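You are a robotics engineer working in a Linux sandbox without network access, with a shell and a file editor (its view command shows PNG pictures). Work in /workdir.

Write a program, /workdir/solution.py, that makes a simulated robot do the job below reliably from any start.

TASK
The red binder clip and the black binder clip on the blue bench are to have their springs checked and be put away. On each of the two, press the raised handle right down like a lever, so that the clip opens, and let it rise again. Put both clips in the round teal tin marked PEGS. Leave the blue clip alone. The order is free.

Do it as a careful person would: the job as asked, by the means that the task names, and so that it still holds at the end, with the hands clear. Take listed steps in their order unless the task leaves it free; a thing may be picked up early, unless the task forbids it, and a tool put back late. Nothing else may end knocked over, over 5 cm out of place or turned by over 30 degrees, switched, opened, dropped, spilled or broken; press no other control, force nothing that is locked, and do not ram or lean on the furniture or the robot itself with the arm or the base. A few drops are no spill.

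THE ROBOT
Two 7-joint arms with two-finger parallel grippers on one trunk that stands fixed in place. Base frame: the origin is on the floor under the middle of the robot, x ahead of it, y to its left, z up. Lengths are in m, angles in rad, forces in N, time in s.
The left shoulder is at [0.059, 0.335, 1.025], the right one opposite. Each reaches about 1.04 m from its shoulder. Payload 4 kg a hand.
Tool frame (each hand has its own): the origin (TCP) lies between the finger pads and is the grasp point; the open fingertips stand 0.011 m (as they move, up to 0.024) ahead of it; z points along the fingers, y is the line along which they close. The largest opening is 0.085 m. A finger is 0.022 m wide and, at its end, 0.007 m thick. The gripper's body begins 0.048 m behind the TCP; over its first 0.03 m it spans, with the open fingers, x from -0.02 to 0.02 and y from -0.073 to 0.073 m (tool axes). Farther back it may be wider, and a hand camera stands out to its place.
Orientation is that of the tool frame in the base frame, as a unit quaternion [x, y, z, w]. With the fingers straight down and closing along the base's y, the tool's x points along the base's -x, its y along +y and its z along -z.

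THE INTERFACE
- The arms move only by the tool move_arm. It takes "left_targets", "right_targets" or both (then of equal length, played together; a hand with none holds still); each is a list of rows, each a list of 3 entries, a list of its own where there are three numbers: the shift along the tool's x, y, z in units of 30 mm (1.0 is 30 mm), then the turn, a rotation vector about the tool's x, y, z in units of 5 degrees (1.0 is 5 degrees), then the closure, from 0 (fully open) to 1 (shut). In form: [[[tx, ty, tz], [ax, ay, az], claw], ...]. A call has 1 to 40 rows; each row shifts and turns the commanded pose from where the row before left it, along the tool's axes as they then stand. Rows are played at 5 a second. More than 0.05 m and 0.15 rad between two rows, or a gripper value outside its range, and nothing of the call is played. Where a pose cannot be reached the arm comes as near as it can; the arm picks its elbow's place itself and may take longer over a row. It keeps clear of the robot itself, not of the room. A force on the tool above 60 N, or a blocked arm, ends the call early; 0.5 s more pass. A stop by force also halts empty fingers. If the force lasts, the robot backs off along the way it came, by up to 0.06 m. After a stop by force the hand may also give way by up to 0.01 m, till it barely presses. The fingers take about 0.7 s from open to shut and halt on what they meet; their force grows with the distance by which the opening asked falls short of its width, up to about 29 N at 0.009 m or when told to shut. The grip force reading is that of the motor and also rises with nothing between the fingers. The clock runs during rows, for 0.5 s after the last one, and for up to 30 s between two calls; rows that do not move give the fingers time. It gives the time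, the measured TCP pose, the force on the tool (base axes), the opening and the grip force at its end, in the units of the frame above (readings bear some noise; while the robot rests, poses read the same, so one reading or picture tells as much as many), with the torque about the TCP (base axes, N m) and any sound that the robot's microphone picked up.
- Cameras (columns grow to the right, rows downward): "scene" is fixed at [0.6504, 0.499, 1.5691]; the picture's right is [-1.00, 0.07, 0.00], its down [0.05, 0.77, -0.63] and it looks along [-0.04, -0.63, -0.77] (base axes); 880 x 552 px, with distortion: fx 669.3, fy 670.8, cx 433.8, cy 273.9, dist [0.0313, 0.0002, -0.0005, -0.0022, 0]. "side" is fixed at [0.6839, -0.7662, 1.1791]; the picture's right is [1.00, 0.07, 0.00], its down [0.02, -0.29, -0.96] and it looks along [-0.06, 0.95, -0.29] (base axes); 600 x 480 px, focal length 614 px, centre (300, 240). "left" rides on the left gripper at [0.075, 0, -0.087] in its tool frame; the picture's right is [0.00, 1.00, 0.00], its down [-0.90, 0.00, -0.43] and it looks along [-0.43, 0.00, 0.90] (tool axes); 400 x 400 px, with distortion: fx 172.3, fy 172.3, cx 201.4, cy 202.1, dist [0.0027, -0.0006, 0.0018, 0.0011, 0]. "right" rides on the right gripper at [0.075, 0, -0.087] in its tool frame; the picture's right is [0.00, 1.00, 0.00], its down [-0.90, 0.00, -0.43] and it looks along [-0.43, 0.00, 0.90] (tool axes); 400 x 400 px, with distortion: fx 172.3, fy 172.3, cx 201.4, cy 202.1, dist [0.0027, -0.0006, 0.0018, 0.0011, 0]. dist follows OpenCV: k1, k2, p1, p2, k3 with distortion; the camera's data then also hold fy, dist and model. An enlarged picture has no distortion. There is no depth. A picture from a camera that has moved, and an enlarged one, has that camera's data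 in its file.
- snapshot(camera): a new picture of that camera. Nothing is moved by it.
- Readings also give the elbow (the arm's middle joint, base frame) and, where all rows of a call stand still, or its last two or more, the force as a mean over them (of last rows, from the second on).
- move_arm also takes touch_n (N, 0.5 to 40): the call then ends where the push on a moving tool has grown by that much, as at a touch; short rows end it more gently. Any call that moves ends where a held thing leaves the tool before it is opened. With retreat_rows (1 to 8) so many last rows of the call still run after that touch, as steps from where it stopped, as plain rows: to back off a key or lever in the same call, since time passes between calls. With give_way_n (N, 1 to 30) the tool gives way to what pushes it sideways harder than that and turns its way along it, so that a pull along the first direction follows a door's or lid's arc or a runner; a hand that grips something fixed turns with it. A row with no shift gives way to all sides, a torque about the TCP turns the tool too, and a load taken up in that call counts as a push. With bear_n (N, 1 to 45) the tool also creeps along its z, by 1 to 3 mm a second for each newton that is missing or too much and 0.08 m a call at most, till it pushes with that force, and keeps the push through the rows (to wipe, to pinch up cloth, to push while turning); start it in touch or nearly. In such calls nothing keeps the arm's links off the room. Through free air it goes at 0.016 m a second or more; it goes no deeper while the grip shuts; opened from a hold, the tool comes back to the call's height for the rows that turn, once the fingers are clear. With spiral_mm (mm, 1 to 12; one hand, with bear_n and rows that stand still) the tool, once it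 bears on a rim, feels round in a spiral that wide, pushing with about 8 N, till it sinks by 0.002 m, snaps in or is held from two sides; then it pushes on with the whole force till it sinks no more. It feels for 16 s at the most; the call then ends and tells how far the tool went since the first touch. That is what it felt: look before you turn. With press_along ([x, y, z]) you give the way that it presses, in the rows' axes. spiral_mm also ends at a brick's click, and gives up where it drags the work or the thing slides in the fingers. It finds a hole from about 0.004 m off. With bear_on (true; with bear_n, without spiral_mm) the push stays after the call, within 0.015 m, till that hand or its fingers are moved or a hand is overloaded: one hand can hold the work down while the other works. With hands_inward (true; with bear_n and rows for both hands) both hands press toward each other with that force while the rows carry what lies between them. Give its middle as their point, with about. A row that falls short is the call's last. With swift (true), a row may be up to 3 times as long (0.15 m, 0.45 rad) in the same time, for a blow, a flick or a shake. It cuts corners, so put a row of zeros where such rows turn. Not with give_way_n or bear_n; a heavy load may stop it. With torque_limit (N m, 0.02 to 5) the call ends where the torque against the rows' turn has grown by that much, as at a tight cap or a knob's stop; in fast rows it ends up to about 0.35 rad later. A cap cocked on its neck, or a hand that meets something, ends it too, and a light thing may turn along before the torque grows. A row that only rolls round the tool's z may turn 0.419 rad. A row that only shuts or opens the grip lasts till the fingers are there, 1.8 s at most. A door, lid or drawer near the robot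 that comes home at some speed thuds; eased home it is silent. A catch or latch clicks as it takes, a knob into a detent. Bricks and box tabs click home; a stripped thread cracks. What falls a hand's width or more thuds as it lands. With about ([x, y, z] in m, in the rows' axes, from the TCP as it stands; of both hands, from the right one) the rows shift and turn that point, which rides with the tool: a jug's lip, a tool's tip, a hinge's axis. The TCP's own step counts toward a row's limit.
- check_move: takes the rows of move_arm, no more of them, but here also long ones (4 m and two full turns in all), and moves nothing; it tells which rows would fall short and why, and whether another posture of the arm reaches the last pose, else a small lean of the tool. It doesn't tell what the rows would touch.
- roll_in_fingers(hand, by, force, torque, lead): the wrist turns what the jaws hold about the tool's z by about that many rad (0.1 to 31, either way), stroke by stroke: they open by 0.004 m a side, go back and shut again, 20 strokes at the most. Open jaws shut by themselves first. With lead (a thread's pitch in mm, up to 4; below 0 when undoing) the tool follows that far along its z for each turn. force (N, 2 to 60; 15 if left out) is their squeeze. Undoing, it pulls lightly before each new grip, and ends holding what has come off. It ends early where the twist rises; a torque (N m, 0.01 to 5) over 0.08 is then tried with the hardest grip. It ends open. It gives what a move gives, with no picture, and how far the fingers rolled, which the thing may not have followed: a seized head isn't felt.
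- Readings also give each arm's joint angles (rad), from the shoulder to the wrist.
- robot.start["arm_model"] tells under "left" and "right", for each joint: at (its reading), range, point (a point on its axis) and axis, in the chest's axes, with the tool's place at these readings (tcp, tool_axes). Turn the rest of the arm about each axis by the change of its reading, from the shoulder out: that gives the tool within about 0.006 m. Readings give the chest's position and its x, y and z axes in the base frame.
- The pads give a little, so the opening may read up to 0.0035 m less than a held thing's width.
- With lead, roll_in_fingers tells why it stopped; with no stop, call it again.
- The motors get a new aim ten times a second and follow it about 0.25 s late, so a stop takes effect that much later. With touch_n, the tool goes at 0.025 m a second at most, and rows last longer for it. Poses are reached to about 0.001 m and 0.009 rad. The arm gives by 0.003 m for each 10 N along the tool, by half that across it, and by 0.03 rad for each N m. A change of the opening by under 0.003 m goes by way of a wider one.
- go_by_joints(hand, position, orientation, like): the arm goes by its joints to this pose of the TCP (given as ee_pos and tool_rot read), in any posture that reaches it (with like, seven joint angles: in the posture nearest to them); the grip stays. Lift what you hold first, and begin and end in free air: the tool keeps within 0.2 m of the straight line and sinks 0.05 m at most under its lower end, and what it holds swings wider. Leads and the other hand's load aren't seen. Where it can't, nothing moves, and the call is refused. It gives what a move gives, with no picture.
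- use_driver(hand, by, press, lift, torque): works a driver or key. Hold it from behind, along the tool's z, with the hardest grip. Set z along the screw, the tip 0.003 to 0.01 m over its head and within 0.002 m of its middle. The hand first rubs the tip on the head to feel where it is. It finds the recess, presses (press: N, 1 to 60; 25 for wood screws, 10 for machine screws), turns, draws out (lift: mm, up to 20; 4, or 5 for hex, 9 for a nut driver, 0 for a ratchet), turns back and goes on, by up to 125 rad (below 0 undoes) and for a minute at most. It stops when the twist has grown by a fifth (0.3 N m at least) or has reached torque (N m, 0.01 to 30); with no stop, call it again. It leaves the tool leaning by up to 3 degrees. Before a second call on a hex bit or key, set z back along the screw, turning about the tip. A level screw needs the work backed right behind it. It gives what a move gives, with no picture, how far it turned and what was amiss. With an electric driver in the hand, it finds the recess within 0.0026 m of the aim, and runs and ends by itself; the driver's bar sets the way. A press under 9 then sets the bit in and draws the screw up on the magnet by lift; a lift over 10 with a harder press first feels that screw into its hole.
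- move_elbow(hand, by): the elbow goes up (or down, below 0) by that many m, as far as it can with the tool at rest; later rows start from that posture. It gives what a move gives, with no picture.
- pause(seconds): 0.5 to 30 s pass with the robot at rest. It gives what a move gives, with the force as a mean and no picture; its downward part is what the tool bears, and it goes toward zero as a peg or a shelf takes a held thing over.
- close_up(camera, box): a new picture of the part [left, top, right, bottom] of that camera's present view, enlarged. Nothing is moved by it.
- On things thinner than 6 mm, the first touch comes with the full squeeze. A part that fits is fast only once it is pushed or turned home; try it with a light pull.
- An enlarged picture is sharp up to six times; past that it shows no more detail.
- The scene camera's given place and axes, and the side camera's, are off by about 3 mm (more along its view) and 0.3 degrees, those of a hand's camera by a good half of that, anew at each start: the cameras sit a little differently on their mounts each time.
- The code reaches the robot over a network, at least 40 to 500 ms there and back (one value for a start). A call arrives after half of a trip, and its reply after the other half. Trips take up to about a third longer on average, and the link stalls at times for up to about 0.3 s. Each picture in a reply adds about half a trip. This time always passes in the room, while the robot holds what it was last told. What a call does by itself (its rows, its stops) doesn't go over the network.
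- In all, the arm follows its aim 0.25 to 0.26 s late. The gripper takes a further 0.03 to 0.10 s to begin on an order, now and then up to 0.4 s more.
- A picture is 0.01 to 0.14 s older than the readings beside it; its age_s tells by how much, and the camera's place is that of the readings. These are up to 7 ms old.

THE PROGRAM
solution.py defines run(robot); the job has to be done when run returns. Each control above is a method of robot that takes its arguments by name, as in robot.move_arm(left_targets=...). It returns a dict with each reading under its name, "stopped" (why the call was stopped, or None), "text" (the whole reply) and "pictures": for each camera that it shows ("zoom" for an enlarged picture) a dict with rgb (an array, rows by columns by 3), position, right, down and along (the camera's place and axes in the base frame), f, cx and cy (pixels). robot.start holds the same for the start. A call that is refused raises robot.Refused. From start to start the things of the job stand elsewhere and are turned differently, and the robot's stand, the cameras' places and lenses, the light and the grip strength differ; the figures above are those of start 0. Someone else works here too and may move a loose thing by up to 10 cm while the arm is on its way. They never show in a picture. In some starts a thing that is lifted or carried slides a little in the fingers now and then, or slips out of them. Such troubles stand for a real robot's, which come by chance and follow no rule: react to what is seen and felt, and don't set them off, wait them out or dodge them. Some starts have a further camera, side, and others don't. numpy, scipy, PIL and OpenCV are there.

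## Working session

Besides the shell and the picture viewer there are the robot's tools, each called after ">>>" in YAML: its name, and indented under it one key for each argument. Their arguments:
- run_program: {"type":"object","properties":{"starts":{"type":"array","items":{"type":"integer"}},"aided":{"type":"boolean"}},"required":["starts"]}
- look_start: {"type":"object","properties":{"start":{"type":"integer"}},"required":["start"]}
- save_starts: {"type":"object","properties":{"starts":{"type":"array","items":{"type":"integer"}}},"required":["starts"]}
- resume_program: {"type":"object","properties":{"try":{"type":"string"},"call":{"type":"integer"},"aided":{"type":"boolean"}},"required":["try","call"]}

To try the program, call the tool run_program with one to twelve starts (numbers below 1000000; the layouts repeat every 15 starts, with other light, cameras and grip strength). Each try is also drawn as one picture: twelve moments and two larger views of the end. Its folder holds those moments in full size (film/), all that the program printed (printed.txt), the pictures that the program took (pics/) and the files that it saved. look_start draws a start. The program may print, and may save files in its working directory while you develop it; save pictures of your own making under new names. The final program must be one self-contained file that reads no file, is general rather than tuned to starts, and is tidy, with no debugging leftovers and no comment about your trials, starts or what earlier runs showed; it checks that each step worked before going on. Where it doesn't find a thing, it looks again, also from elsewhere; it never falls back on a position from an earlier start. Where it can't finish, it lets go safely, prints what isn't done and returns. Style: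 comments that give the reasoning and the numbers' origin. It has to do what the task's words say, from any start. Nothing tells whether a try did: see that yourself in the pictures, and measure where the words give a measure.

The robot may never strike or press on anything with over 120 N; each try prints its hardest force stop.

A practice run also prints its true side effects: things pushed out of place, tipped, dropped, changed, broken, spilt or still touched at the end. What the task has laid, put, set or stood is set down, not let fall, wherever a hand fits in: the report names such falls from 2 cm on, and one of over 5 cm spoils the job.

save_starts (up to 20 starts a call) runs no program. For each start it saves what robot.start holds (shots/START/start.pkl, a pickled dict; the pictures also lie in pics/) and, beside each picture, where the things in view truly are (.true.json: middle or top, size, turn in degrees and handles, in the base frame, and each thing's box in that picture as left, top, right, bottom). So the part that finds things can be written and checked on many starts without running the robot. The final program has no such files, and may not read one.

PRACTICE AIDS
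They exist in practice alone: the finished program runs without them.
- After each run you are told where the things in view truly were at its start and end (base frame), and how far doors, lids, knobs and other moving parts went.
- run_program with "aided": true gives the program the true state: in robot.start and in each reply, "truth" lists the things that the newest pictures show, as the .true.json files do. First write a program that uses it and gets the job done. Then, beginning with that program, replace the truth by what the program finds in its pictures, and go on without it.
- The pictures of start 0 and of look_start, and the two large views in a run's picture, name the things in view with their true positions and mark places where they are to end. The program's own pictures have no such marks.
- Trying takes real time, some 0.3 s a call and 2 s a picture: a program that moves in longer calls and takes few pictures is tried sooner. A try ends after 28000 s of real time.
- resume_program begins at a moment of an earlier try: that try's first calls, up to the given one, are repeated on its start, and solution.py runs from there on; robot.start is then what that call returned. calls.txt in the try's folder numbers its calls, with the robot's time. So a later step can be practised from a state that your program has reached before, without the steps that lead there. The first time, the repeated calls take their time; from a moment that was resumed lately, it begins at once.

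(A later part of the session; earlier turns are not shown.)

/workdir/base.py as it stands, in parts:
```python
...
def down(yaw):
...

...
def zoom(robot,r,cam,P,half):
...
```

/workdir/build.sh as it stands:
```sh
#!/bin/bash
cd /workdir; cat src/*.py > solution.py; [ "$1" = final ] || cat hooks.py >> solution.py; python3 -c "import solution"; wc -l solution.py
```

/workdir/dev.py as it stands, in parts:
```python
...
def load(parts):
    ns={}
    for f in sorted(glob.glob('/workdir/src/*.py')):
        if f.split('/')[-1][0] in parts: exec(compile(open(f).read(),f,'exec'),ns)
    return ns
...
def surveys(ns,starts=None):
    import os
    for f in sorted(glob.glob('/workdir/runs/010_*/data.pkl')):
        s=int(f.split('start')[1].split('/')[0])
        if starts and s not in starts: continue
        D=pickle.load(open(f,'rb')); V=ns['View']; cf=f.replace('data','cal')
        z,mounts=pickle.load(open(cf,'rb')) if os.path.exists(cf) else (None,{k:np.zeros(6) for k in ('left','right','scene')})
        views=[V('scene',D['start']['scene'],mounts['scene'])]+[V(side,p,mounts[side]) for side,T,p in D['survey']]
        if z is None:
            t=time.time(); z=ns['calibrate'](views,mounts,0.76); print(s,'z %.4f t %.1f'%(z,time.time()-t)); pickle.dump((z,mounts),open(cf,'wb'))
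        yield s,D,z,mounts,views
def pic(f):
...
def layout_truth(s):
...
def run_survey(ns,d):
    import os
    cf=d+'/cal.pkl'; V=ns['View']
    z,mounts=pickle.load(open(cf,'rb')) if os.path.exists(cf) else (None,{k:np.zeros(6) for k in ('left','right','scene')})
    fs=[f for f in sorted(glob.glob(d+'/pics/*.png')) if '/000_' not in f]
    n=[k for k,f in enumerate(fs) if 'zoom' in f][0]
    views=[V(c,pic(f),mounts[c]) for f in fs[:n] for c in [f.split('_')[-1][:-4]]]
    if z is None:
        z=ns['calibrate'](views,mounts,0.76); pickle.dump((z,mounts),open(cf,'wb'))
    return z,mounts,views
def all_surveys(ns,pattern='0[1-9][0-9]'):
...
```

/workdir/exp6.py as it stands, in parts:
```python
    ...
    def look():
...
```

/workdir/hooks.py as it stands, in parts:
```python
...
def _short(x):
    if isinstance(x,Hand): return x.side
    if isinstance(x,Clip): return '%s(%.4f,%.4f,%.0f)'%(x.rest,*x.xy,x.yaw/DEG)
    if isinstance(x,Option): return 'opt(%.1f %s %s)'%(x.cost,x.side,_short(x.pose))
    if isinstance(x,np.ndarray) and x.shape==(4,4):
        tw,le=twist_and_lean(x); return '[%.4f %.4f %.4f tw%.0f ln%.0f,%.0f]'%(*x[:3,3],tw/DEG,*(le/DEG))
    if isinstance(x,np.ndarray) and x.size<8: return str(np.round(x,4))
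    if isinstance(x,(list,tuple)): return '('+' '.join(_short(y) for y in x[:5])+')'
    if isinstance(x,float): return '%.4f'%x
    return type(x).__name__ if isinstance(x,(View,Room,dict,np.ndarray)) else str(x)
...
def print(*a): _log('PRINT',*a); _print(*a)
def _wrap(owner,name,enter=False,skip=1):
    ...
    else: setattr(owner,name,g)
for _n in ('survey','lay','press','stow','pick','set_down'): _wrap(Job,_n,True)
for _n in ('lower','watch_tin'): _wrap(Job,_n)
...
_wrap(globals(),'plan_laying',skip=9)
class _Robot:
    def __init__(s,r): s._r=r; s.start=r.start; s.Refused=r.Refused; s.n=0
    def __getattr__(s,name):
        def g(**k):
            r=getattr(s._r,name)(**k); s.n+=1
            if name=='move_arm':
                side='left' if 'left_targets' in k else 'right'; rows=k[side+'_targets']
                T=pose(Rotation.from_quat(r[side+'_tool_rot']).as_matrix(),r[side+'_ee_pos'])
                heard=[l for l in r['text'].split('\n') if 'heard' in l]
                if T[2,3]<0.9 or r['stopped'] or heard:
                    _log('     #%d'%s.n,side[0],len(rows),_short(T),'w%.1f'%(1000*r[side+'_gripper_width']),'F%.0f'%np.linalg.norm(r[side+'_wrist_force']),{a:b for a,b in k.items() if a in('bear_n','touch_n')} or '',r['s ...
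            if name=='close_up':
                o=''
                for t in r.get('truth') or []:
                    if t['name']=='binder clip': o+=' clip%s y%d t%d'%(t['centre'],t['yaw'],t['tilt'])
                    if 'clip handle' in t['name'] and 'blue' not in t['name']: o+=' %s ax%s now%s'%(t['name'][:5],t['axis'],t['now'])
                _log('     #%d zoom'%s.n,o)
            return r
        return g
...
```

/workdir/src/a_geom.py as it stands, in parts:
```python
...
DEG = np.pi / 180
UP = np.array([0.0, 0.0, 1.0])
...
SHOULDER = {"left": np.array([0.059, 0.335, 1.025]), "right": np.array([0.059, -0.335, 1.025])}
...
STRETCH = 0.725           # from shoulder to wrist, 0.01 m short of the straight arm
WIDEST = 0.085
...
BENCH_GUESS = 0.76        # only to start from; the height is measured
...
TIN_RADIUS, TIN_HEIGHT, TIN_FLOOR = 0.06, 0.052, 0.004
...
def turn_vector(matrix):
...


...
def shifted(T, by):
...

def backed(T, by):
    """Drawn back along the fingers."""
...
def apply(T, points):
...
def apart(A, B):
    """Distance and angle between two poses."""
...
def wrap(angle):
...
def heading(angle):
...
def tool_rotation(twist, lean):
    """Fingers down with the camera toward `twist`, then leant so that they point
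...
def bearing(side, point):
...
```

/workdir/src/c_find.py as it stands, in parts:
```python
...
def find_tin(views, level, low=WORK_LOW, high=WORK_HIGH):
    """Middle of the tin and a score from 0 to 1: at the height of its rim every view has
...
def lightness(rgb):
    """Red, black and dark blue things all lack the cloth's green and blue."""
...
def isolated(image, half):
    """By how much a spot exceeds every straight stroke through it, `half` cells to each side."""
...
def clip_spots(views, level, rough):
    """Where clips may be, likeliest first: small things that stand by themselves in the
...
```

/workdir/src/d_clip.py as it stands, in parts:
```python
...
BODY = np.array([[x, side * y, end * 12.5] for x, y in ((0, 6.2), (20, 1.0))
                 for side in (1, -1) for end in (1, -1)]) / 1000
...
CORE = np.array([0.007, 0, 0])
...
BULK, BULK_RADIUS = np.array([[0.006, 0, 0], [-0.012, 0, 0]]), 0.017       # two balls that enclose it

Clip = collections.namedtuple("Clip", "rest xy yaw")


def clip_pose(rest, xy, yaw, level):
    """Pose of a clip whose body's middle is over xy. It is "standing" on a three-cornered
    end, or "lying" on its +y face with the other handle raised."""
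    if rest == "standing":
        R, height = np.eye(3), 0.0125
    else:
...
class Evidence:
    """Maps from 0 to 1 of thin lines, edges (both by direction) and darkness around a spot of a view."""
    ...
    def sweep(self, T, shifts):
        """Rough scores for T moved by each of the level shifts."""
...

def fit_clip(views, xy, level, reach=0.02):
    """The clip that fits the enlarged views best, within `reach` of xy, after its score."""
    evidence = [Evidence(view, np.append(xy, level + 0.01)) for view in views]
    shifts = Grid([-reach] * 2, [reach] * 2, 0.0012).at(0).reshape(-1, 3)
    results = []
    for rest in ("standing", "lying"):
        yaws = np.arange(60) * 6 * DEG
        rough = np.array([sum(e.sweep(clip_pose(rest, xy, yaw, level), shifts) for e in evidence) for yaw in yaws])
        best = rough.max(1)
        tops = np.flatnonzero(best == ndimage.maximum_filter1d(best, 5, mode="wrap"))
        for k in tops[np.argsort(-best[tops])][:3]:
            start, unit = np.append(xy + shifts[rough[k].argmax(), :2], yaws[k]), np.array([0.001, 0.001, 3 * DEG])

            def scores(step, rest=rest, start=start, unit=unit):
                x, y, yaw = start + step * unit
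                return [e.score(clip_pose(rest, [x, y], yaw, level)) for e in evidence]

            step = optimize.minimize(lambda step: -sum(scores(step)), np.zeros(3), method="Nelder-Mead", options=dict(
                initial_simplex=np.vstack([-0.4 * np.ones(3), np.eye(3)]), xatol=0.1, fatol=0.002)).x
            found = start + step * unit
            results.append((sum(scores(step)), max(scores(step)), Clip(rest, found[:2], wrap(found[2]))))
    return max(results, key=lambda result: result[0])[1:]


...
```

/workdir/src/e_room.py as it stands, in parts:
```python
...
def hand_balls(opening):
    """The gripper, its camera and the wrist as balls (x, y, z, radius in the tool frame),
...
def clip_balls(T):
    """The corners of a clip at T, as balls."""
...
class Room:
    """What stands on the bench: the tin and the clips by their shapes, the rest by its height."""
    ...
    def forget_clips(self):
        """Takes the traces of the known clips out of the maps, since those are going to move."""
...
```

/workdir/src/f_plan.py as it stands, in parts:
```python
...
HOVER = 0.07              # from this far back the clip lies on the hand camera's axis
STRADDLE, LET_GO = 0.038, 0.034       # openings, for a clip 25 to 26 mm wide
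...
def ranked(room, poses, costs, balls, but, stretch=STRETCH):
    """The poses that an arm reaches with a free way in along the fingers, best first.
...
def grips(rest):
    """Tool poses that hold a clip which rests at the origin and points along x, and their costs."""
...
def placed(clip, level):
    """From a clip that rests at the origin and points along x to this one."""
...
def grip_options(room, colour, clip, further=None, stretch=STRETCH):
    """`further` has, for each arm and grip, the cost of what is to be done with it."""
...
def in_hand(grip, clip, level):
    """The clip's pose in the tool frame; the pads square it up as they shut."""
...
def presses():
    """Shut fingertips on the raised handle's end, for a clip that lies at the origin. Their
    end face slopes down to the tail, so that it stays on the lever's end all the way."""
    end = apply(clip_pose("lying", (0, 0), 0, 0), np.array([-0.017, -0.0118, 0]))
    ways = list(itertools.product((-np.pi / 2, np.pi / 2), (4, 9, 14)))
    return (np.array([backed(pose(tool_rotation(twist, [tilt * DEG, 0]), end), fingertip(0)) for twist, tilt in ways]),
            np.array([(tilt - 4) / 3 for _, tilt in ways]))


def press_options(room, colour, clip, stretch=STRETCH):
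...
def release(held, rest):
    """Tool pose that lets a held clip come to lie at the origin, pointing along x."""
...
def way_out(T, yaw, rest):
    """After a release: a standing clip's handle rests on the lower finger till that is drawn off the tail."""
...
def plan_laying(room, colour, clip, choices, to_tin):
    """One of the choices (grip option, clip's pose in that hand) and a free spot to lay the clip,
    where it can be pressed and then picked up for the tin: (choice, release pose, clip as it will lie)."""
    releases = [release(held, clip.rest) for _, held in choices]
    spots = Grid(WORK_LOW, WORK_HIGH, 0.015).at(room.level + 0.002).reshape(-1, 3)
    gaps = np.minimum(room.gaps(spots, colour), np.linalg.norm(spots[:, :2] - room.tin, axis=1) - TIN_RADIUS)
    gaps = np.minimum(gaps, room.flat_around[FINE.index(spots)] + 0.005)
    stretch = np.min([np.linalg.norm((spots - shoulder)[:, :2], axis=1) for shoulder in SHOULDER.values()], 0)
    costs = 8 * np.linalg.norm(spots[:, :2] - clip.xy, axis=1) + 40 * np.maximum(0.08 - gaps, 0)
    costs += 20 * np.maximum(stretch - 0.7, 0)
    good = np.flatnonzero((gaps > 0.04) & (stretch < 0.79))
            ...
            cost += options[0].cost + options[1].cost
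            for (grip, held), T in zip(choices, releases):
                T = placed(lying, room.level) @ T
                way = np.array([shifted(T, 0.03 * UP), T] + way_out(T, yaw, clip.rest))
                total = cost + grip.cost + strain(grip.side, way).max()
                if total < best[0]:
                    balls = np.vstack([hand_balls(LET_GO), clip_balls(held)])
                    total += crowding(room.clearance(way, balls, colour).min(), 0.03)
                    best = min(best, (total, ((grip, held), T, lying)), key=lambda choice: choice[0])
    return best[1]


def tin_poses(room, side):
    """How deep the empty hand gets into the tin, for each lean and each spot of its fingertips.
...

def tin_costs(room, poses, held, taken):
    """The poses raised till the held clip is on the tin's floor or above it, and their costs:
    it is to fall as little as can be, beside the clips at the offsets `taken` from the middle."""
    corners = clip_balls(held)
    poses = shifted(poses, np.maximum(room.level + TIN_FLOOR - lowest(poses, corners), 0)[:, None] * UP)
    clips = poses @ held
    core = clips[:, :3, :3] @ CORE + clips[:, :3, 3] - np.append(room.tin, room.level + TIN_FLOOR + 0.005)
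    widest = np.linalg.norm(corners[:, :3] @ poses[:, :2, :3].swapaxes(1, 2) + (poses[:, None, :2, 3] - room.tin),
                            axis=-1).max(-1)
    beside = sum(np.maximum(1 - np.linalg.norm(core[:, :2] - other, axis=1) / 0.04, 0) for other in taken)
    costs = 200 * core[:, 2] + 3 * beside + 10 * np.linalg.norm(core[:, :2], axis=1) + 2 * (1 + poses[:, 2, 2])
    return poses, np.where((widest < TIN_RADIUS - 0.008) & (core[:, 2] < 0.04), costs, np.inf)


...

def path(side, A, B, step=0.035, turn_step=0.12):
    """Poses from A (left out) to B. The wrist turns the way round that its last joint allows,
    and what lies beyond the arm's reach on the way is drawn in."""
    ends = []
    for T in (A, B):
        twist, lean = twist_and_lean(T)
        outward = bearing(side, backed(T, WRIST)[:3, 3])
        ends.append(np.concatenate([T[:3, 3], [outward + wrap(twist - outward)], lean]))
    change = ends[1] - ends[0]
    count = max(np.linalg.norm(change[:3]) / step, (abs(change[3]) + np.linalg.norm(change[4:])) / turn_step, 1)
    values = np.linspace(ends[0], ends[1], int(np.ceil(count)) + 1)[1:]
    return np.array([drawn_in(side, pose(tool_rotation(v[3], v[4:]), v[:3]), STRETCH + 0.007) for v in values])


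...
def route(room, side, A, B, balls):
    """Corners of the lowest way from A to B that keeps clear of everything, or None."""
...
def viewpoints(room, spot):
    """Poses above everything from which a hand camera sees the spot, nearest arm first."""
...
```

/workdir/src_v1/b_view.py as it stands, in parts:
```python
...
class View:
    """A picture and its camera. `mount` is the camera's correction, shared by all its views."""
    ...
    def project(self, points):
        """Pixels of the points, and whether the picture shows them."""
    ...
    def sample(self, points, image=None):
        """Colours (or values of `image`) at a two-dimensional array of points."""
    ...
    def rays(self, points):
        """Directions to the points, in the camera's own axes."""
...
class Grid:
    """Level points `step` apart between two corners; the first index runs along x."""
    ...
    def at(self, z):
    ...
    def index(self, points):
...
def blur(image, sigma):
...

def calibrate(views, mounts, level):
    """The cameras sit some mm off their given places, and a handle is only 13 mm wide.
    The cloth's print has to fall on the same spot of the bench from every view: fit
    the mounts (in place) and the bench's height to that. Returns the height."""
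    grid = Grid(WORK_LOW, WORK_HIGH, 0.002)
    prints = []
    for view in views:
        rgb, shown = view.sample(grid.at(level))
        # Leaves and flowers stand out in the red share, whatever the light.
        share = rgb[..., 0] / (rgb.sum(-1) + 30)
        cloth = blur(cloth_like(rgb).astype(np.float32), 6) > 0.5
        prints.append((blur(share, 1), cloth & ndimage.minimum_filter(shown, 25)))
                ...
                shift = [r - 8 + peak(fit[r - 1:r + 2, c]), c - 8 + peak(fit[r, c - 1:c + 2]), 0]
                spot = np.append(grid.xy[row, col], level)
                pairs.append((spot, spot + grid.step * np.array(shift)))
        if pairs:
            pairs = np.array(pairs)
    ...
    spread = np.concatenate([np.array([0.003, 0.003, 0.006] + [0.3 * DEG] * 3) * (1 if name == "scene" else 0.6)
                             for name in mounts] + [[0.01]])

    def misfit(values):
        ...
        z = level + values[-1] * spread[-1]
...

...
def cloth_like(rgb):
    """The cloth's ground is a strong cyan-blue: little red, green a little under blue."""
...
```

```bash
cd /workdir; python3 - <<'E'
def sub(f,a,b):
    s=open(f).read(); assert s.count(a)==1,(f,a,s.count(a)); open(f,'w').write(s.replace(a,b))
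def between(f,a,b,new):
    s=open(f).read(); i=s.index(a); j=s.index(b,i) if b else len(s); open(f,'w').write(s[:i]+new+s[j:])
f='src/b_view.py'
sub(f,'def calibrate(views, mounts, level):','def calibrate(views, mounts, level, doubt):')
sub(f,'''the mounts (in place) and the bench's height to that. Returns the height."""''','''the mounts (in place) and the bench's height, known within `doubt`, to that. Returns the height."""''')
sub(f,'+ [[0.01]])','+ [[doubt]])')
f='src/d_clip.py'
sub(f,'''Clip = collections.namedtuple("Clip", "rest xy yaw")
''','''Clip = collections.namedtuple("Clip", "rest xy yaw")
Sight = collections.namedtuple("Sight", "score clip redness blueness")


def alike(a, b):
    """Whether two fits show the same clip at the same place; each is good to 1.5 mm and 2 degrees."""
    return a.rest == b.rest and np.linalg.norm(a.xy - b.xy) < 0.005 and abs(wrap(a.yaw - b.yaw)) < 9 * DEG
''')
between(f,'def fit_clip',None,'''def fit_clip(view, xy, level, reach=0.025):
    """The clip within `reach` of xy that fits an enlarged view best."""
    evidence = Evidence(view, np.append(xy, level + 0.01))
    shifts = Grid([-reach] * 2, [reach] * 2, 0.0012).at(0).reshape(-1, 3)
    yaws, unit, results = np.arange(60) * 6 * DEG, np.array([0.001, 0.001, 3 * DEG]), []

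    def misfit(step, rest, start):
        x, y, yaw = start + step * unit
        return -evidence.score(clip_pose(rest, [x, y], yaw, level))

    for rest in ("standing", "lying"):
        rough = np.array([evidence.sweep(clip_pose(rest, xy, yaw, level), shifts) for yaw in yaws])
        best = rough.max(1)
        tops = np.flatnonzero(best == ndimage.maximum_filter1d(best, 5, mode="wrap"))
        for k in tops[np.argsort(-best[tops])][:3]:
            start = np.append(xy + shifts[rough[k].argmax(), :2], yaws[k])
            fit = optimize.minimize(misfit, np.zeros(3), (rest, start), "Nelder-Mead", options=dict(
                initial_simplex=np.vstack([-0.4 * np.ones(3), np.eye(3)]), xatol=0.1, fatol=0.002))
            found = start + fit.x * unit
            results.append((-fit.fun, Clip(rest, found[:2], wrap(found[2]))))
    score, clip = max(results, key=lambda result: result[0])
    return Sight(score, clip, *tint(view, clip_pose(*clip, level)))


def redness(rgb):
    return (rgb[..., 0] - rgb[..., 1]) / (rgb[..., 0] + rgb[..., 1] + 20)


def tint(view, T):
    """How red and how blue the body at T is. Its best-lit tenth tells most; blue is judged
    against the cloth around it, which takes out the light and the camera's cast."""
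    hull = cv2.convexHull(np.rint(view.project(apply(T, BODY))[0]).astype(np.int32))
    body = cv2.fillConvexPoly(np.zeros(view.rgb.shape[:2], np.uint8), hull, 1)
    if not body.any():
        return 0.0, 0.0
    rgb = blur(view.rgb, 1)
    cloth = rgb[cloth_like(rgb) & (cv2.dilate(body, np.ones((81, 81), np.uint8)) > body)]
    _, green, blue = np.median(cloth, 0) if len(cloth) > 200 else (0, 115, 135)
    rgb = rgb[body > 0]
    return np.percentile(redness(rgb), 90), np.percentile(rgb[:, 2] / blue - rgb[:, 1] / green, 90)


def colour_of(sight):
    """Limits halfway between the kinds: redness is over 0.25 or under 0, blueness over 0.15 or under 0.1."""
    return "red" if sight.redness > 0.12 else "blue" if sight.blueness > 0.125 else "black"


def by_colour(sights):
    """The clips that were seen, by name. Of two dark ones, the bluer is the blue one in any light."""
    clips = {colour_of(sight): sight.clip for sight in sights}
    dark = sorted((sight for sight in sights if colour_of(sight) != "red"), key=lambda sight: sight.blueness)
    if len(dark) == 2:
        clips["black"], clips["blue"] = dark[0].clip, dark[1].clip
    return clips


def patch_in_tin(view, tin, level, colour):
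    """The area (m^2) of red or black that a view shows on the tin's grey floor."""
    grid, eye, height = Grid(tin - 0.07, tin + 0.07, 0.001), view.place[:3, 3], TIN_FLOOR + 0.008
    rgb, shown = view.sample(grid.at(level + height))
    rgb = blur(rgb, 1)
    at_rim = grid.xy + (eye[:2] - grid.xy) * (TIN_HEIGHT - height) / (eye[2] - level - height)
    for xy in (grid.xy, at_rim):
        shown &= np.linalg.norm(xy - tin, axis=-1) < TIN_RADIUS - 0.004
    patch = (redness(rgb) > 0.15) & shown
    if colour == "black":
        # Darker than the floor to all sides, unlike the wall's shadow, and not the red clip's shadow.
        patch = (isolated(-lightness(rgb), 35) > 0.4) & shown & ~ndimage.maximum_filter(patch, 15)
    return ndimage.binary_opening(patch, iterations=1).sum() * grid.step ** 2
''')
f='src/f_plan.py'
between(f,'def tin_costs','def path','''def tin_costs(room, side, poses, held, taken):
    """The poses raised till the held clip and the fingertips clear the tin's floor and the other
    clip (`taken`: its balls, from the tin's middle), and their costs: it is to fall as little as can be."""
    middle, fingers = np.append(room.tin, room.level + TIN_FLOOR), hand_balls(LET_GO)
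    balls = np.vstack([clip_balls(held), fingers[fingers[:, 2] > 0.01]])
    points = balls[:, :3] @ poses[:, :3, :3].swapaxes(1, 2) + poses[:, None, :3, 3] - middle
    floor = np.zeros(points.shape[:2])
    for ball in taken:
        inside = (BULK_RADIUS + 0.002) ** 2 - np.square(points[..., :2] - ball[:2]).sum(-1)
        floor = np.maximum(floor, (inside > 0) * (ball[2] + np.sqrt(inside.clip(0))))
    poses = shifted(poses, (floor + balls[:, 3] - points[..., 2]).max(-1).clip(0)[:, None] * UP)
    core = poses[:, :3, :3] @ apply(held, CORE) + poses[:, :3, 3] - middle
    # The first clip goes to the far half, which leaves the near half and the way in for the second.
    aim, pull = (np.zeros(2), 10) if len(taken) else (0.028 * heading(bearing(side, room.tin)), 80)
    costs = 200 * core[:, 2] + pull * np.linalg.norm(core[:, :2] - aim, axis=1) + 2 * (1 + poses[:, 2, 2])
    fits = (np.linalg.norm(points[..., :2], axis=-1).max(-1) < TIN_RADIUS - 0.008) & (core[:, 2] < 0.045)
    return poses, np.where(fits, costs, np.inf)


def tin_options(room, side, poses, held, taken):
    poses, costs = tin_costs(room, side, poses, held, taken)
    best = np.argsort(costs)[:300]
    balls = np.vstack([hand_balls(LET_GO), clip_balls(held)])
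    return ranked(room, poses[best], {side: costs[best]}, balls, None, STRETCH + 0.006)


def costs_to_tin(room, poses, taken):
    """For each arm and each grip of a lying clip, what its best release in the tin costs."""
    helds = [in_hand(grip, Clip("lying", np.zeros(2), 0.0), 0) for grip in grips("lying")[0]]
    costs = {side: np.array([tin_costs(room, side, poses[side], held, taken)[1].min(initial=np.inf) for held in helds])
             for side in poses}
    least = min(cost.min() for cost in costs.values())
    return {side: cost - (least if np.isfinite(least) else 0) for side, cost in costs.items()}


''')
sub(f,'''    end = apply(clip_pose("lying", (0, 0), 0, 0), np.array([-0.017, -0.0118, 0]))
''','''    # The pads' rounded ends meet the wire 1.9 mm sooner than their nominal length says.
    end = apply(clip_pose("lying", (0, 0), 0, 0), np.array([-0.017, -0.0118, 0])) + 0.0019 * UP
''')
sub('dev.py',"mounts,0.76); print","mounts,0.76,0.01); print"); sub('dev.py',"mounts,0.76); pickle","mounts,0.76,0.01); pickle")
E
cat > src/g_job.py <<'E'


# ------------------------------------------------------------------- the job

SURE, LIKELY = 0.6, 0.42  # clips fit with 0.55 to 0.8, other things with up to 0.53
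TIN_SCORE = 0.45          # the tin fits with 0.55 or more, other things with under 0.36
PATCH = 0.01 ** 2         # a fifth of a clip's face
# Camera stations 0.24 m over the bench, for the right hand and mirrored for the left:
# x, y, twist and outward lean. Their varied turns let the cameras' mounts be fitted.
STATIONS = ((0.72, -0.18, -50, 10), (0.79, -0.10, 0, 25), (0.79, -0.28, 0, 18), (0.68, -0.30, 0, 5),
            (0.68, -0.07, 0, 8), (0.57, -0.08, 0, 3), (0.58, -0.30, 60, 0), (0.60, -0.10, 120, 5))

Load = collections.namedtuple("Load", "colour hand grip clip")


class Retry(Exception):
    """A step did not work out; the job goes on from a fresh look."""


class Hand:
    def __init__(self, robot, side):
        self.robot, self.side, self.reading = robot, side, robot.start
        self.opening, self.mirror = WIDEST, 1 if side == "right" else -1
        self.picture = robot.start["pictures"][side]
        self.camera = np.linalg.inv(self.pose) @ View(side, self.picture, np.zeros(6)).given
        self.rest = pose(tool_rotation(0, (0, 0)), [0.5, -0.3 * self.mirror, 1.03])

    def __getitem__(self, name):
        return self.reading[f"{self.side}_{name}"]

    @property
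    def pose(self):
        return pose(Rotation.from_quat(self["tool_rot"]).as_matrix(), self["ee_pos"])

    @property
    def holds(self):
        """Whether something about as wide as a clip keeps the fingers apart."""
        return max(self.opening + 0.002, 0.01) < self["gripper_width"] < 0.03

    def play(self, poses, **options):
        """One row for each pose; False where something stopped the hand."""
        rows = []
        for A, B in zip([self.pose] + list(poses), poses):
            step = np.linalg.inv(A) @ B
            rows.append([(step[:3, 3] / 0.03).tolist(), (turn_vector(step[:3, :3]) / (5 * DEG)).tolist(),
                         1 - self.opening / WIDEST])
        self.reading = self.robot.move_arm(**{f"{self.side}_targets": rows}, **options)
        return not self.reading["stopped"]

    def go(self, corners, step=0.035, **options):
        ends = [self.pose] + list(corners)
        poses = [T for A, B in zip(ends, ends[1:]) if max(apart(A, B)) > 1e-4 for T in path(self.side, A, B, step)]
        return all(self.play(poses[k:k + 40], **options) for k in range(0, len(poses), 40))

    def settle(self, T):
        """Long moves end up to 5 mm off; a short one takes that out."""
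        distance, angle = apart(self.pose, T)
        if distance > 0.0012 or angle > 0.015:
            self.go([T])

    def lower(self, T, way=None):
        """In to T, the last part slowly and ready to stop at a touch. Returns how far short it ended."""
        way = T[:3, 2] if way is None else way
        near = shifted(T, -0.028 * way)
        if self.go([near], 0.005, touch_n=3):
            self.settle(near)
            self.go([T], 0.003, touch_n=3)
        return (T[:3, 3] - self.pose[:3, 3]) @ way

    def bear(self, force):
        """Pushes straight down with that force for 2 s. Returns the height that it comes to."""
        self.play([self.pose] * 10, bear_n=force, bear_on=True, press_along=(-UP @ self.pose[:3, :3]).tolist())
        return self.pose[2, 3]

    def fingers(self, opening):
        if opening != self.opening:
            self.opening = opening
            self.play([self.pose] * 3)

    def unfold(self):
        """Out of the folded start by the joints, elbow up; by rows the shoulder may swing round."""
        R = tool_rotation(120 * DEG * self.mirror, (0, 0))
        try:
            self.reading = self.robot.go_by_joints(
                hand=self.side, position=[0.56, -0.17 * self.mirror, 1.05],
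                orientation=Rotation.from_matrix(R).as_quat().tolist(), like=[0.3, 0.55, 0, 1.2, 0, 1.35, 1.8])
        except self.robot.Refused:
            print(f"The {self.side} arm unfolds by rows instead.")
        self.go([self.rest])


class Job:
    def __init__(self, robot):
        self.robot = robot
        self.hands = {side: Hand(robot, side) for side in SHOULDER}
        self.mounts = {camera: np.zeros(6) for camera in ("left", "right", "scene")}
        self.room, self.views, self.surveys = None, [], 0
        self.checked, self.stowed = set(), set()
        self.load = None          # the clip in a hand, and where it was taken from
        self.let_go = {}          # colour: the clip's balls as it was left, from the tin's middle
        self.reach_in = None      # tin_poses of both arms, while the tin stays where it is

    # Looking

    def snapshot(self, camera):
        return View(camera, self.robot.snapshot(camera=camera)["pictures"][camera], self.mounts[camera])

    def close_up(self, hand, xy, half=0.055):
        """An enlarged view of a spot from where the hand is, or None if it is out of the picture."""
        view, spot = View(hand.side, hand.picture, self.mounts[hand.side]), np.append(xy, self.room.level + 0.01)
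        view.given = hand.pose @ hand.camera
        # A box of 66 px is the sixfold enlargement, past which there is no more detail.
        middle, size = view.project(spot)[0], max(half * view.focal[0] / view.rays(spot)[2], 33)
        box = np.rint(np.concatenate([middle - size, middle + size])).astype(int)
        box = np.clip(box, 0, np.tile(view.size, 2))
        if min(box[2:] - box[:2]) < 1.3 * size:
            return None
        picture = self.robot.close_up(camera=hand.side, box=box.tolist())["pictures"]["zoom"]
        return View(hand.side, picture, self.mounts[hand.side])

    def views_from_above(self, xy, half=0.055):
        """Up to three enlarged views of a spot from different places; other ones after each survey."""
        options = viewpoints(self.room, xy)
        for option in options[(self.surveys - 1) % 3::3][:3] or options:
            view = self.close_up(self.travel(option.side, option.pose), xy, half)
            if view:
                yield view

    def inspect(self, xy):
        """The clip near xy, if one view shows it clearly or two agree on it."""
        sights = []
        for view in self.views_from_above(xy):
            sight = fit_clip(view, xy, self.room.level)
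            if sight.score < LIKELY and not sights:
                break
            if sight.score > SURE or any(alike(sight.clip, other.clip) for other in sights):
                return sight
            sights.append(sight)
        return None

    def survey(self):
        """Looks the whole bench over with both hands, and finds the tin and the clips anew."""
        self.park(*self.hands.values())
        views = [self.snapshot("scene")]
        # Each further survey looks from other places, up to 0.03 m nearer and 15 degrees turned.
        other = (0, 1, -1)[self.surveys % 3]
        for hand in self.hands.values():
            hand.fingers(STRADDLE)
            for x, y, twist, tilt in STATIONS:
                place = np.array([x - 0.03 * abs(other), y * hand.mirror, 1.0])
                lean = tilt * DEG * heading(bearing(hand.side, place))
                hand.go([pose(tool_rotation((twist + 15 * other) * DEG * hand.mirror, lean), place)])
                views.append(self.snapshot(hand.side))
            hand.go([hand.rest])
        self.views, self.surveys = views, self.surveys + 1
        level = self.room.level if self.room else calibrate(views, self.mounts, BENCH_GUESS, 0.01)
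        tin, score = find_tin(views, level)
        if score < TIN_SCORE:
            raise Retry("The tin is not to be seen.")
        self.room, self.reach_in = Room(views, level, tin), None
        # The blue clip is looked for too, to tell it from the black one and to keep clear of it.
        sights = []
        spots = [xy for xy in clip_spots(views, level, self.room.rough) if np.linalg.norm(xy - tin) > TIN_RADIUS]
        for xy in spots[:8]:
            if len(sights) + len(self.stowed) < 3:
                sight = self.inspect(xy)
                if sight and all(np.linalg.norm(sight.clip.xy - seen.clip.xy) > 0.01 for seen in sights):
                    sights.append(sight)
        self.room.clips = by_colour(sights)
        self.room.forget_clips()

    def watch_tin(self, hand=None):
        """Whether the tin is seen where it was. One that has been moved is taken where it now is."""
        views = [self.snapshot("scene")] + ([self.snapshot(hand.side)] if hand else [])
        tin, score = find_tin(views, self.room.level, self.room.tin - 0.13, self.room.tin + 0.13)
        moved = np.linalg.norm(tin - self.room.tin) > 0.005
        if moved and score > TIN_SCORE:
            self.room.tin, self.reach_in = tin, None
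        return not moved

    def is_in_tin(self, colour):
        return any(patch_in_tin(view, self.room.tin, self.room.level, colour) > PATCH
                   for view in self.views_from_above(self.room.tin, 0.09))

    # Moving

    def park(self, *hands):
        for hand in hands:
            if apart(hand.pose, hand.rest)[0] > 0.02:
                way = self.room and route(self.room, hand.side, hand.pose, hand.rest, hand_balls(STRADDLE))
                hand.go(way or [shifted(hand.pose, (hand.rest[2, 3] - hand.pose[2, 3]) * UP), hand.rest])

    def travel(self, side, T, held=None):
        """Takes that hand to T, with the other one out of the way."""
        hand = self.hands[side]
        self.park(*(other for other in self.hands.values() if other is not hand))
        balls = hand_balls(STRADDLE) if held is None else np.vstack([hand_balls(LET_GO), clip_balls(held)])
        way = route(self.room, side, hand.pose, T, balls)
        if way is None:
            raise Retry("There is no free way for the hand.")
        arrived = hand.go(way, 0.035 if held is None else 0.02) and apart(hand.pose, T)[0] < 0.015
        if held is not None and not hand.holds:
            raise Retry("The clip slipped out of the fingers.")
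        if not arrived:
            raise Retry("The hand was held up on its way.")
        return hand

    def approach(self, colour, option):
        """Hovers before the pose and looks once more, since the clip may have been moved.
        Returns the hand and the pose fitted to where the clip is."""
        before, level = self.room.clips[colour], self.room.level
        hand = self.travel(option.side, backed(option.pose, HOVER))
        view = self.close_up(hand, before.xy)
        sight = view and fit_clip(view, before.xy, level)
        if not sight or sight.score < (LIKELY if alike(sight.clip, before) else SURE):
            sight, hand = self.inspect(before.xy), None
        if not sight or not (alike(sight.clip, before) or colour_of(sight) == colour):
            del self.room.clips[colour]
            raise Retry(f"The {colour} clip is not where it was.")
        self.room.clips[colour] = sight.clip
        if not alike(sight.clip, before):
            raise Retry(f"The {colour} clip rests a little off its expected place.")
        T = placed(sight.clip, level) @ np.linalg.inv(placed(before, level)) @ option.pose
        return hand or self.travel(option.side, backed(T, HOVER)), T

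    # The steps

    def pick(self, colour, option):
        """Grips and lifts the clip. Returns the hand and the clip's pose in it."""
        hand, T = self.approach(colour, option)
        clip = self.room.clips[colour]
        if hand.lower(T) < 0.004:
            # The handles give from 10 N on, so they get little more; the body is firm.
            hand.fingers(0.018 if clip.rest == "standing" else 0.0)
        if not hand.holds:
            hand.fingers(STRADDLE)
            hand.go([backed(T, HOVER)], 0.015)
            raise Retry(f"The grip on the {colour} clip missed.")
        self.load = Load(colour, hand, hand.pose, self.room.clips.pop(colour))
        hand.go([backed(T, 0.02)], 0.008)
        if not hand.holds:
            raise Retry("The clip slipped out of the fingers.")
        return hand, in_hand(self.load.grip, clip, self.room.level)

    def leave(self, way):
        """Opens just enough to let the clip go, and withdraws."""
        hand, self.load = self.load.hand, None
        hand.fingers(LET_GO)
        hand.go(way, 0.007)
        hand.fingers(STRADDLE)

    def put_back(self):
        """After trouble, a clip still in the hand goes back to where it was taken from, or else straight down."""
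        colour, hand, grip, clip = self.load
        try:
            if hand.holds:
                self.travel(hand.side, backed(grip, 0.03), in_hand(grip, clip, self.room.level))
                hand.lower(grip)
                self.room.clips[colour] = clip
        except Retry:
            if hand.holds:
                hand.lower(shifted(hand.pose, (grip[2, 3] - hand.pose[2, 3]) * UP), -UP)
        self.leave([backed(hand.pose, HOVER)])

    def to_tin(self, colour):
        """The other clip's balls in the tin, after making sure that the ways into the tin are known."""
        if self.reach_in is None:
            self.reach_in = {side: tin_poses(self.room, side) for side in SHOULDER}
        return [ball for other, balls in self.let_go.items() if other != colour for ball in balls]

    def lay(self, colour, to_tin):
        """Takes the clip to a free spot and lays it on its face."""
        clip, choices = self.room.clips[colour], {}
        for grip in grip_options(self.room, colour, clip, stretch=STRETCH + 0.005):
            held = in_hand(grip.pose, clip, self.room.level)
            choices.setdefault((grip.side, *np.round(held[:3, 0], 1)), (grip, held))
        plan = choices and plan_laying(self.room, colour, clip, list(choices.values())[:8], to_tin)
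        if not plan:
            del self.room.clips[colour]
            raise Retry(f"There is no way to lay the {colour} clip down.")
        grip, lying = plan
        hand, held = self.pick(colour, grip)
        T = placed(lying, self.room.level) @ release(held, clip.rest)
        self.travel(hand.side, shifted(T, 0.028 * UP), held)
        if hand.lower(T, -UP) > 0.012:
            raise Retry("Something is on the spot for the clip.")
        self.leave(way_out(hand.pose, lying.yaw, clip.rest))
        self.room.clips[colour] = lying

    def press(self, colour, option):
        """Presses the raised handle down to its stop and lets it rise."""
        hand, T = self.approach(colour, option)
        hand.fingers(0.0)
        hand.lower(shifted(T, 0.005 * UP), -UP)
        # The spring starts to give at 10 N, and at about 23 N the handle's end is 10 mm down, at its stop.
        top = bottom = hand.bear(5)
        at_stop = False
        if abs(top - T[2, 3]) < 0.006:
            for force in (26, 32, 38, 44):
                before, bottom = bottom, hand.bear(force)
                if before - bottom < 0.0006 or top - bottom > 0.015:
                    at_stop = 0.0088 < top - bottom < 0.015
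                    break
        risen = top - hand.bear(5) < 0.002
        hand.go([shifted(hand.pose, 0.015 * UP)], 0.003)
        hand.go([backed(T, HOVER)], 0.015)
        hand.fingers(STRADDLE)
        if not (at_stop and risen):
            raise Retry(f"The {colour} clip's handle did not go right down and up again.")
        self.checked.add(colour)
        # The touch tells the bench's height better than the pictures, and the next grip is a low one.
        if abs(top - T[2, 3]) > 0.0008:
            self.room.level = calibrate(self.views, self.mounts, self.room.level + top - T[2, 3], 0.0001)
            self.reach_in = None

    def stow(self, colour, option):
        """Takes the lying clip to the tin and sets it down inside."""
        hand, held = self.pick(colour, option)
        blocked = []
        for _ in range(4):
            taken = self.to_tin(colour)
            poses = [option.pose for option in tin_options(self.room, hand.side, self.reach_in[hand.side], held, taken)
                     if all(apart(option.pose, T)[0] > 0.012 for T in blocked)]
            if not poses:
                break
            T = poses[0]
            self.travel(hand.side, backed(T, HOVER), held)
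            if not self.watch_tin(hand):
                continue
            short = hand.lower(T)
            if not hand.holds:
                raise Retry("The clip slipped out of the fingers.")
            if short < 0.012:
                balls = apply(hand.pose @ held, BULK)[:, :2] - self.room.tin
                self.let_go[colour] = np.column_stack([balls, (0.005, 0.010)])
                return self.leave([backed(hand.pose, HOVER)])
            blocked.append(T)
            hand.go([backed(T, HOVER)], 0.008)
        raise Retry("This hand finds no way into the tin.")

    def step(self, colour):
        """Does the next thing that this clip needs."""
        if self.room is None:
            return self.survey()
        self.watch_tin()
        if colour not in self.room.clips:
            if colour in self.checked and self.is_in_tin(colour):
                return self.stowed.add(colour)
            return self.survey()
        clip, taken = self.room.clips[colour], self.to_tin(colour)
        to_tin = costs_to_tin(self.room, self.reach_in, taken)
        if clip.rest == "lying":
            if colour in self.checked:
                action, options = self.stow, grip_options(self.room, colour, clip, to_tin)
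            else:
                action, options = self.press, press_options(self.room, colour, clip)
            if options:
                return action(colour, options[0])
        return self.lay(colour, to_tin)

    def do(self):
        for hand in self.hands.values():
            hand.unfold()
        # A clip takes five steps when all goes well. One that gives trouble gets a second turn after the other.
        for colour in ("black", "red") * 2:
            for _ in range(12):
                if colour in self.stowed:
                    break
                try:
                    self.step(colour)
                except (Retry, self.robot.Refused) as trouble:
                    print(trouble)
                    if self.load:
                        self.put_back()
        self.park(*self.hands.values())
        for colour in ("black", "red"):
            print(f"The {colour} clip: spring {'checked' if colour in self.checked else 'NOT checked'}, "
                  f"{'in the tin' if colour in self.stowed else 'NOT seen in the tin'}.")


def run(robot):
    Job(robot).do()
E
python3 - <<'E'
def sub(f,a,b):
    s=open(f).read(); assert s.count(a)==1,(f,a,s.count(a)); open(f,'w').write(s.replace(a,b))
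import os; os.chdir('/workdir')
sub('src/f_plan.py','(total, ((grip, held), T, lying))','(total, (grip, lying))')
sub('src/f_plan.py','''picked up for the tin: (choice, release pose, clip as it will lie)."""''','''picked up for the tin: (grip option, clip as it will lie)."""''')
s=open('hooks.py').read()
a=s.index("for _n in ('survey'"); b=s.index("class _Robot")
s=s[:a]+'''for _n in ('survey','lay','press','stow','put_back'): _wrap(Job,_n,True)
_wrap(Hand,'lower')
for _n in ('fit_clip','find_tin','calibrate','patch_in_tin','plan_laying'): _wrap(globals(),_n,skip=9)
'''+s[b:]
s=s.replace("    if isinstance(x,float): return '%.4f'%x","    if isinstance(x,(float,np.floating)): return '%.4f'%x if abs(x)>0.001 or x==0 else '%.5f'%x")
s=s.replace("""                    if 'clip handle' in t['name'] and 'blue' not in t['name']: o+=' %s ax%s now%s'%(t['name'][:5],t['axis'],t['now'])
""","""                    if t['name']=='peg tin': o+=' tin%s'%t['centre'][:2]
""")
s=s.replace("r['stopped'] or '',*heard)","(r['stopped'] or '')[:110],*heard)")
open('hooks.py','w').write(s)
E
./build.sh; cat > t_x.py <<'E'
from dev import *
ns=load('abcd'); globals().update(ns)
for name,s,z,mounts,views in all_surveys(ns):
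    if name<'012': continue
    f=sorted(glob.glob('runs/%s/pics/*zoom.png'%name))[-1]; p=pic(f); side='left' if s in (16,18) else 'right'
    v=View(side,p,mounts[side]); tin=layout_truth(s)['tin'][0]
    print(name,[round(1e6*patch_in_tin(v,tin,z,c)) for c in ('red','black')])
E
python3 t_x.py
```

```text
1336 solution.py
012_start16 [376, 383]
013_start18 [500, 20]
013_start22 [286, 715]
013_start27 [334, 767]
013_start29 [281, 141]
```

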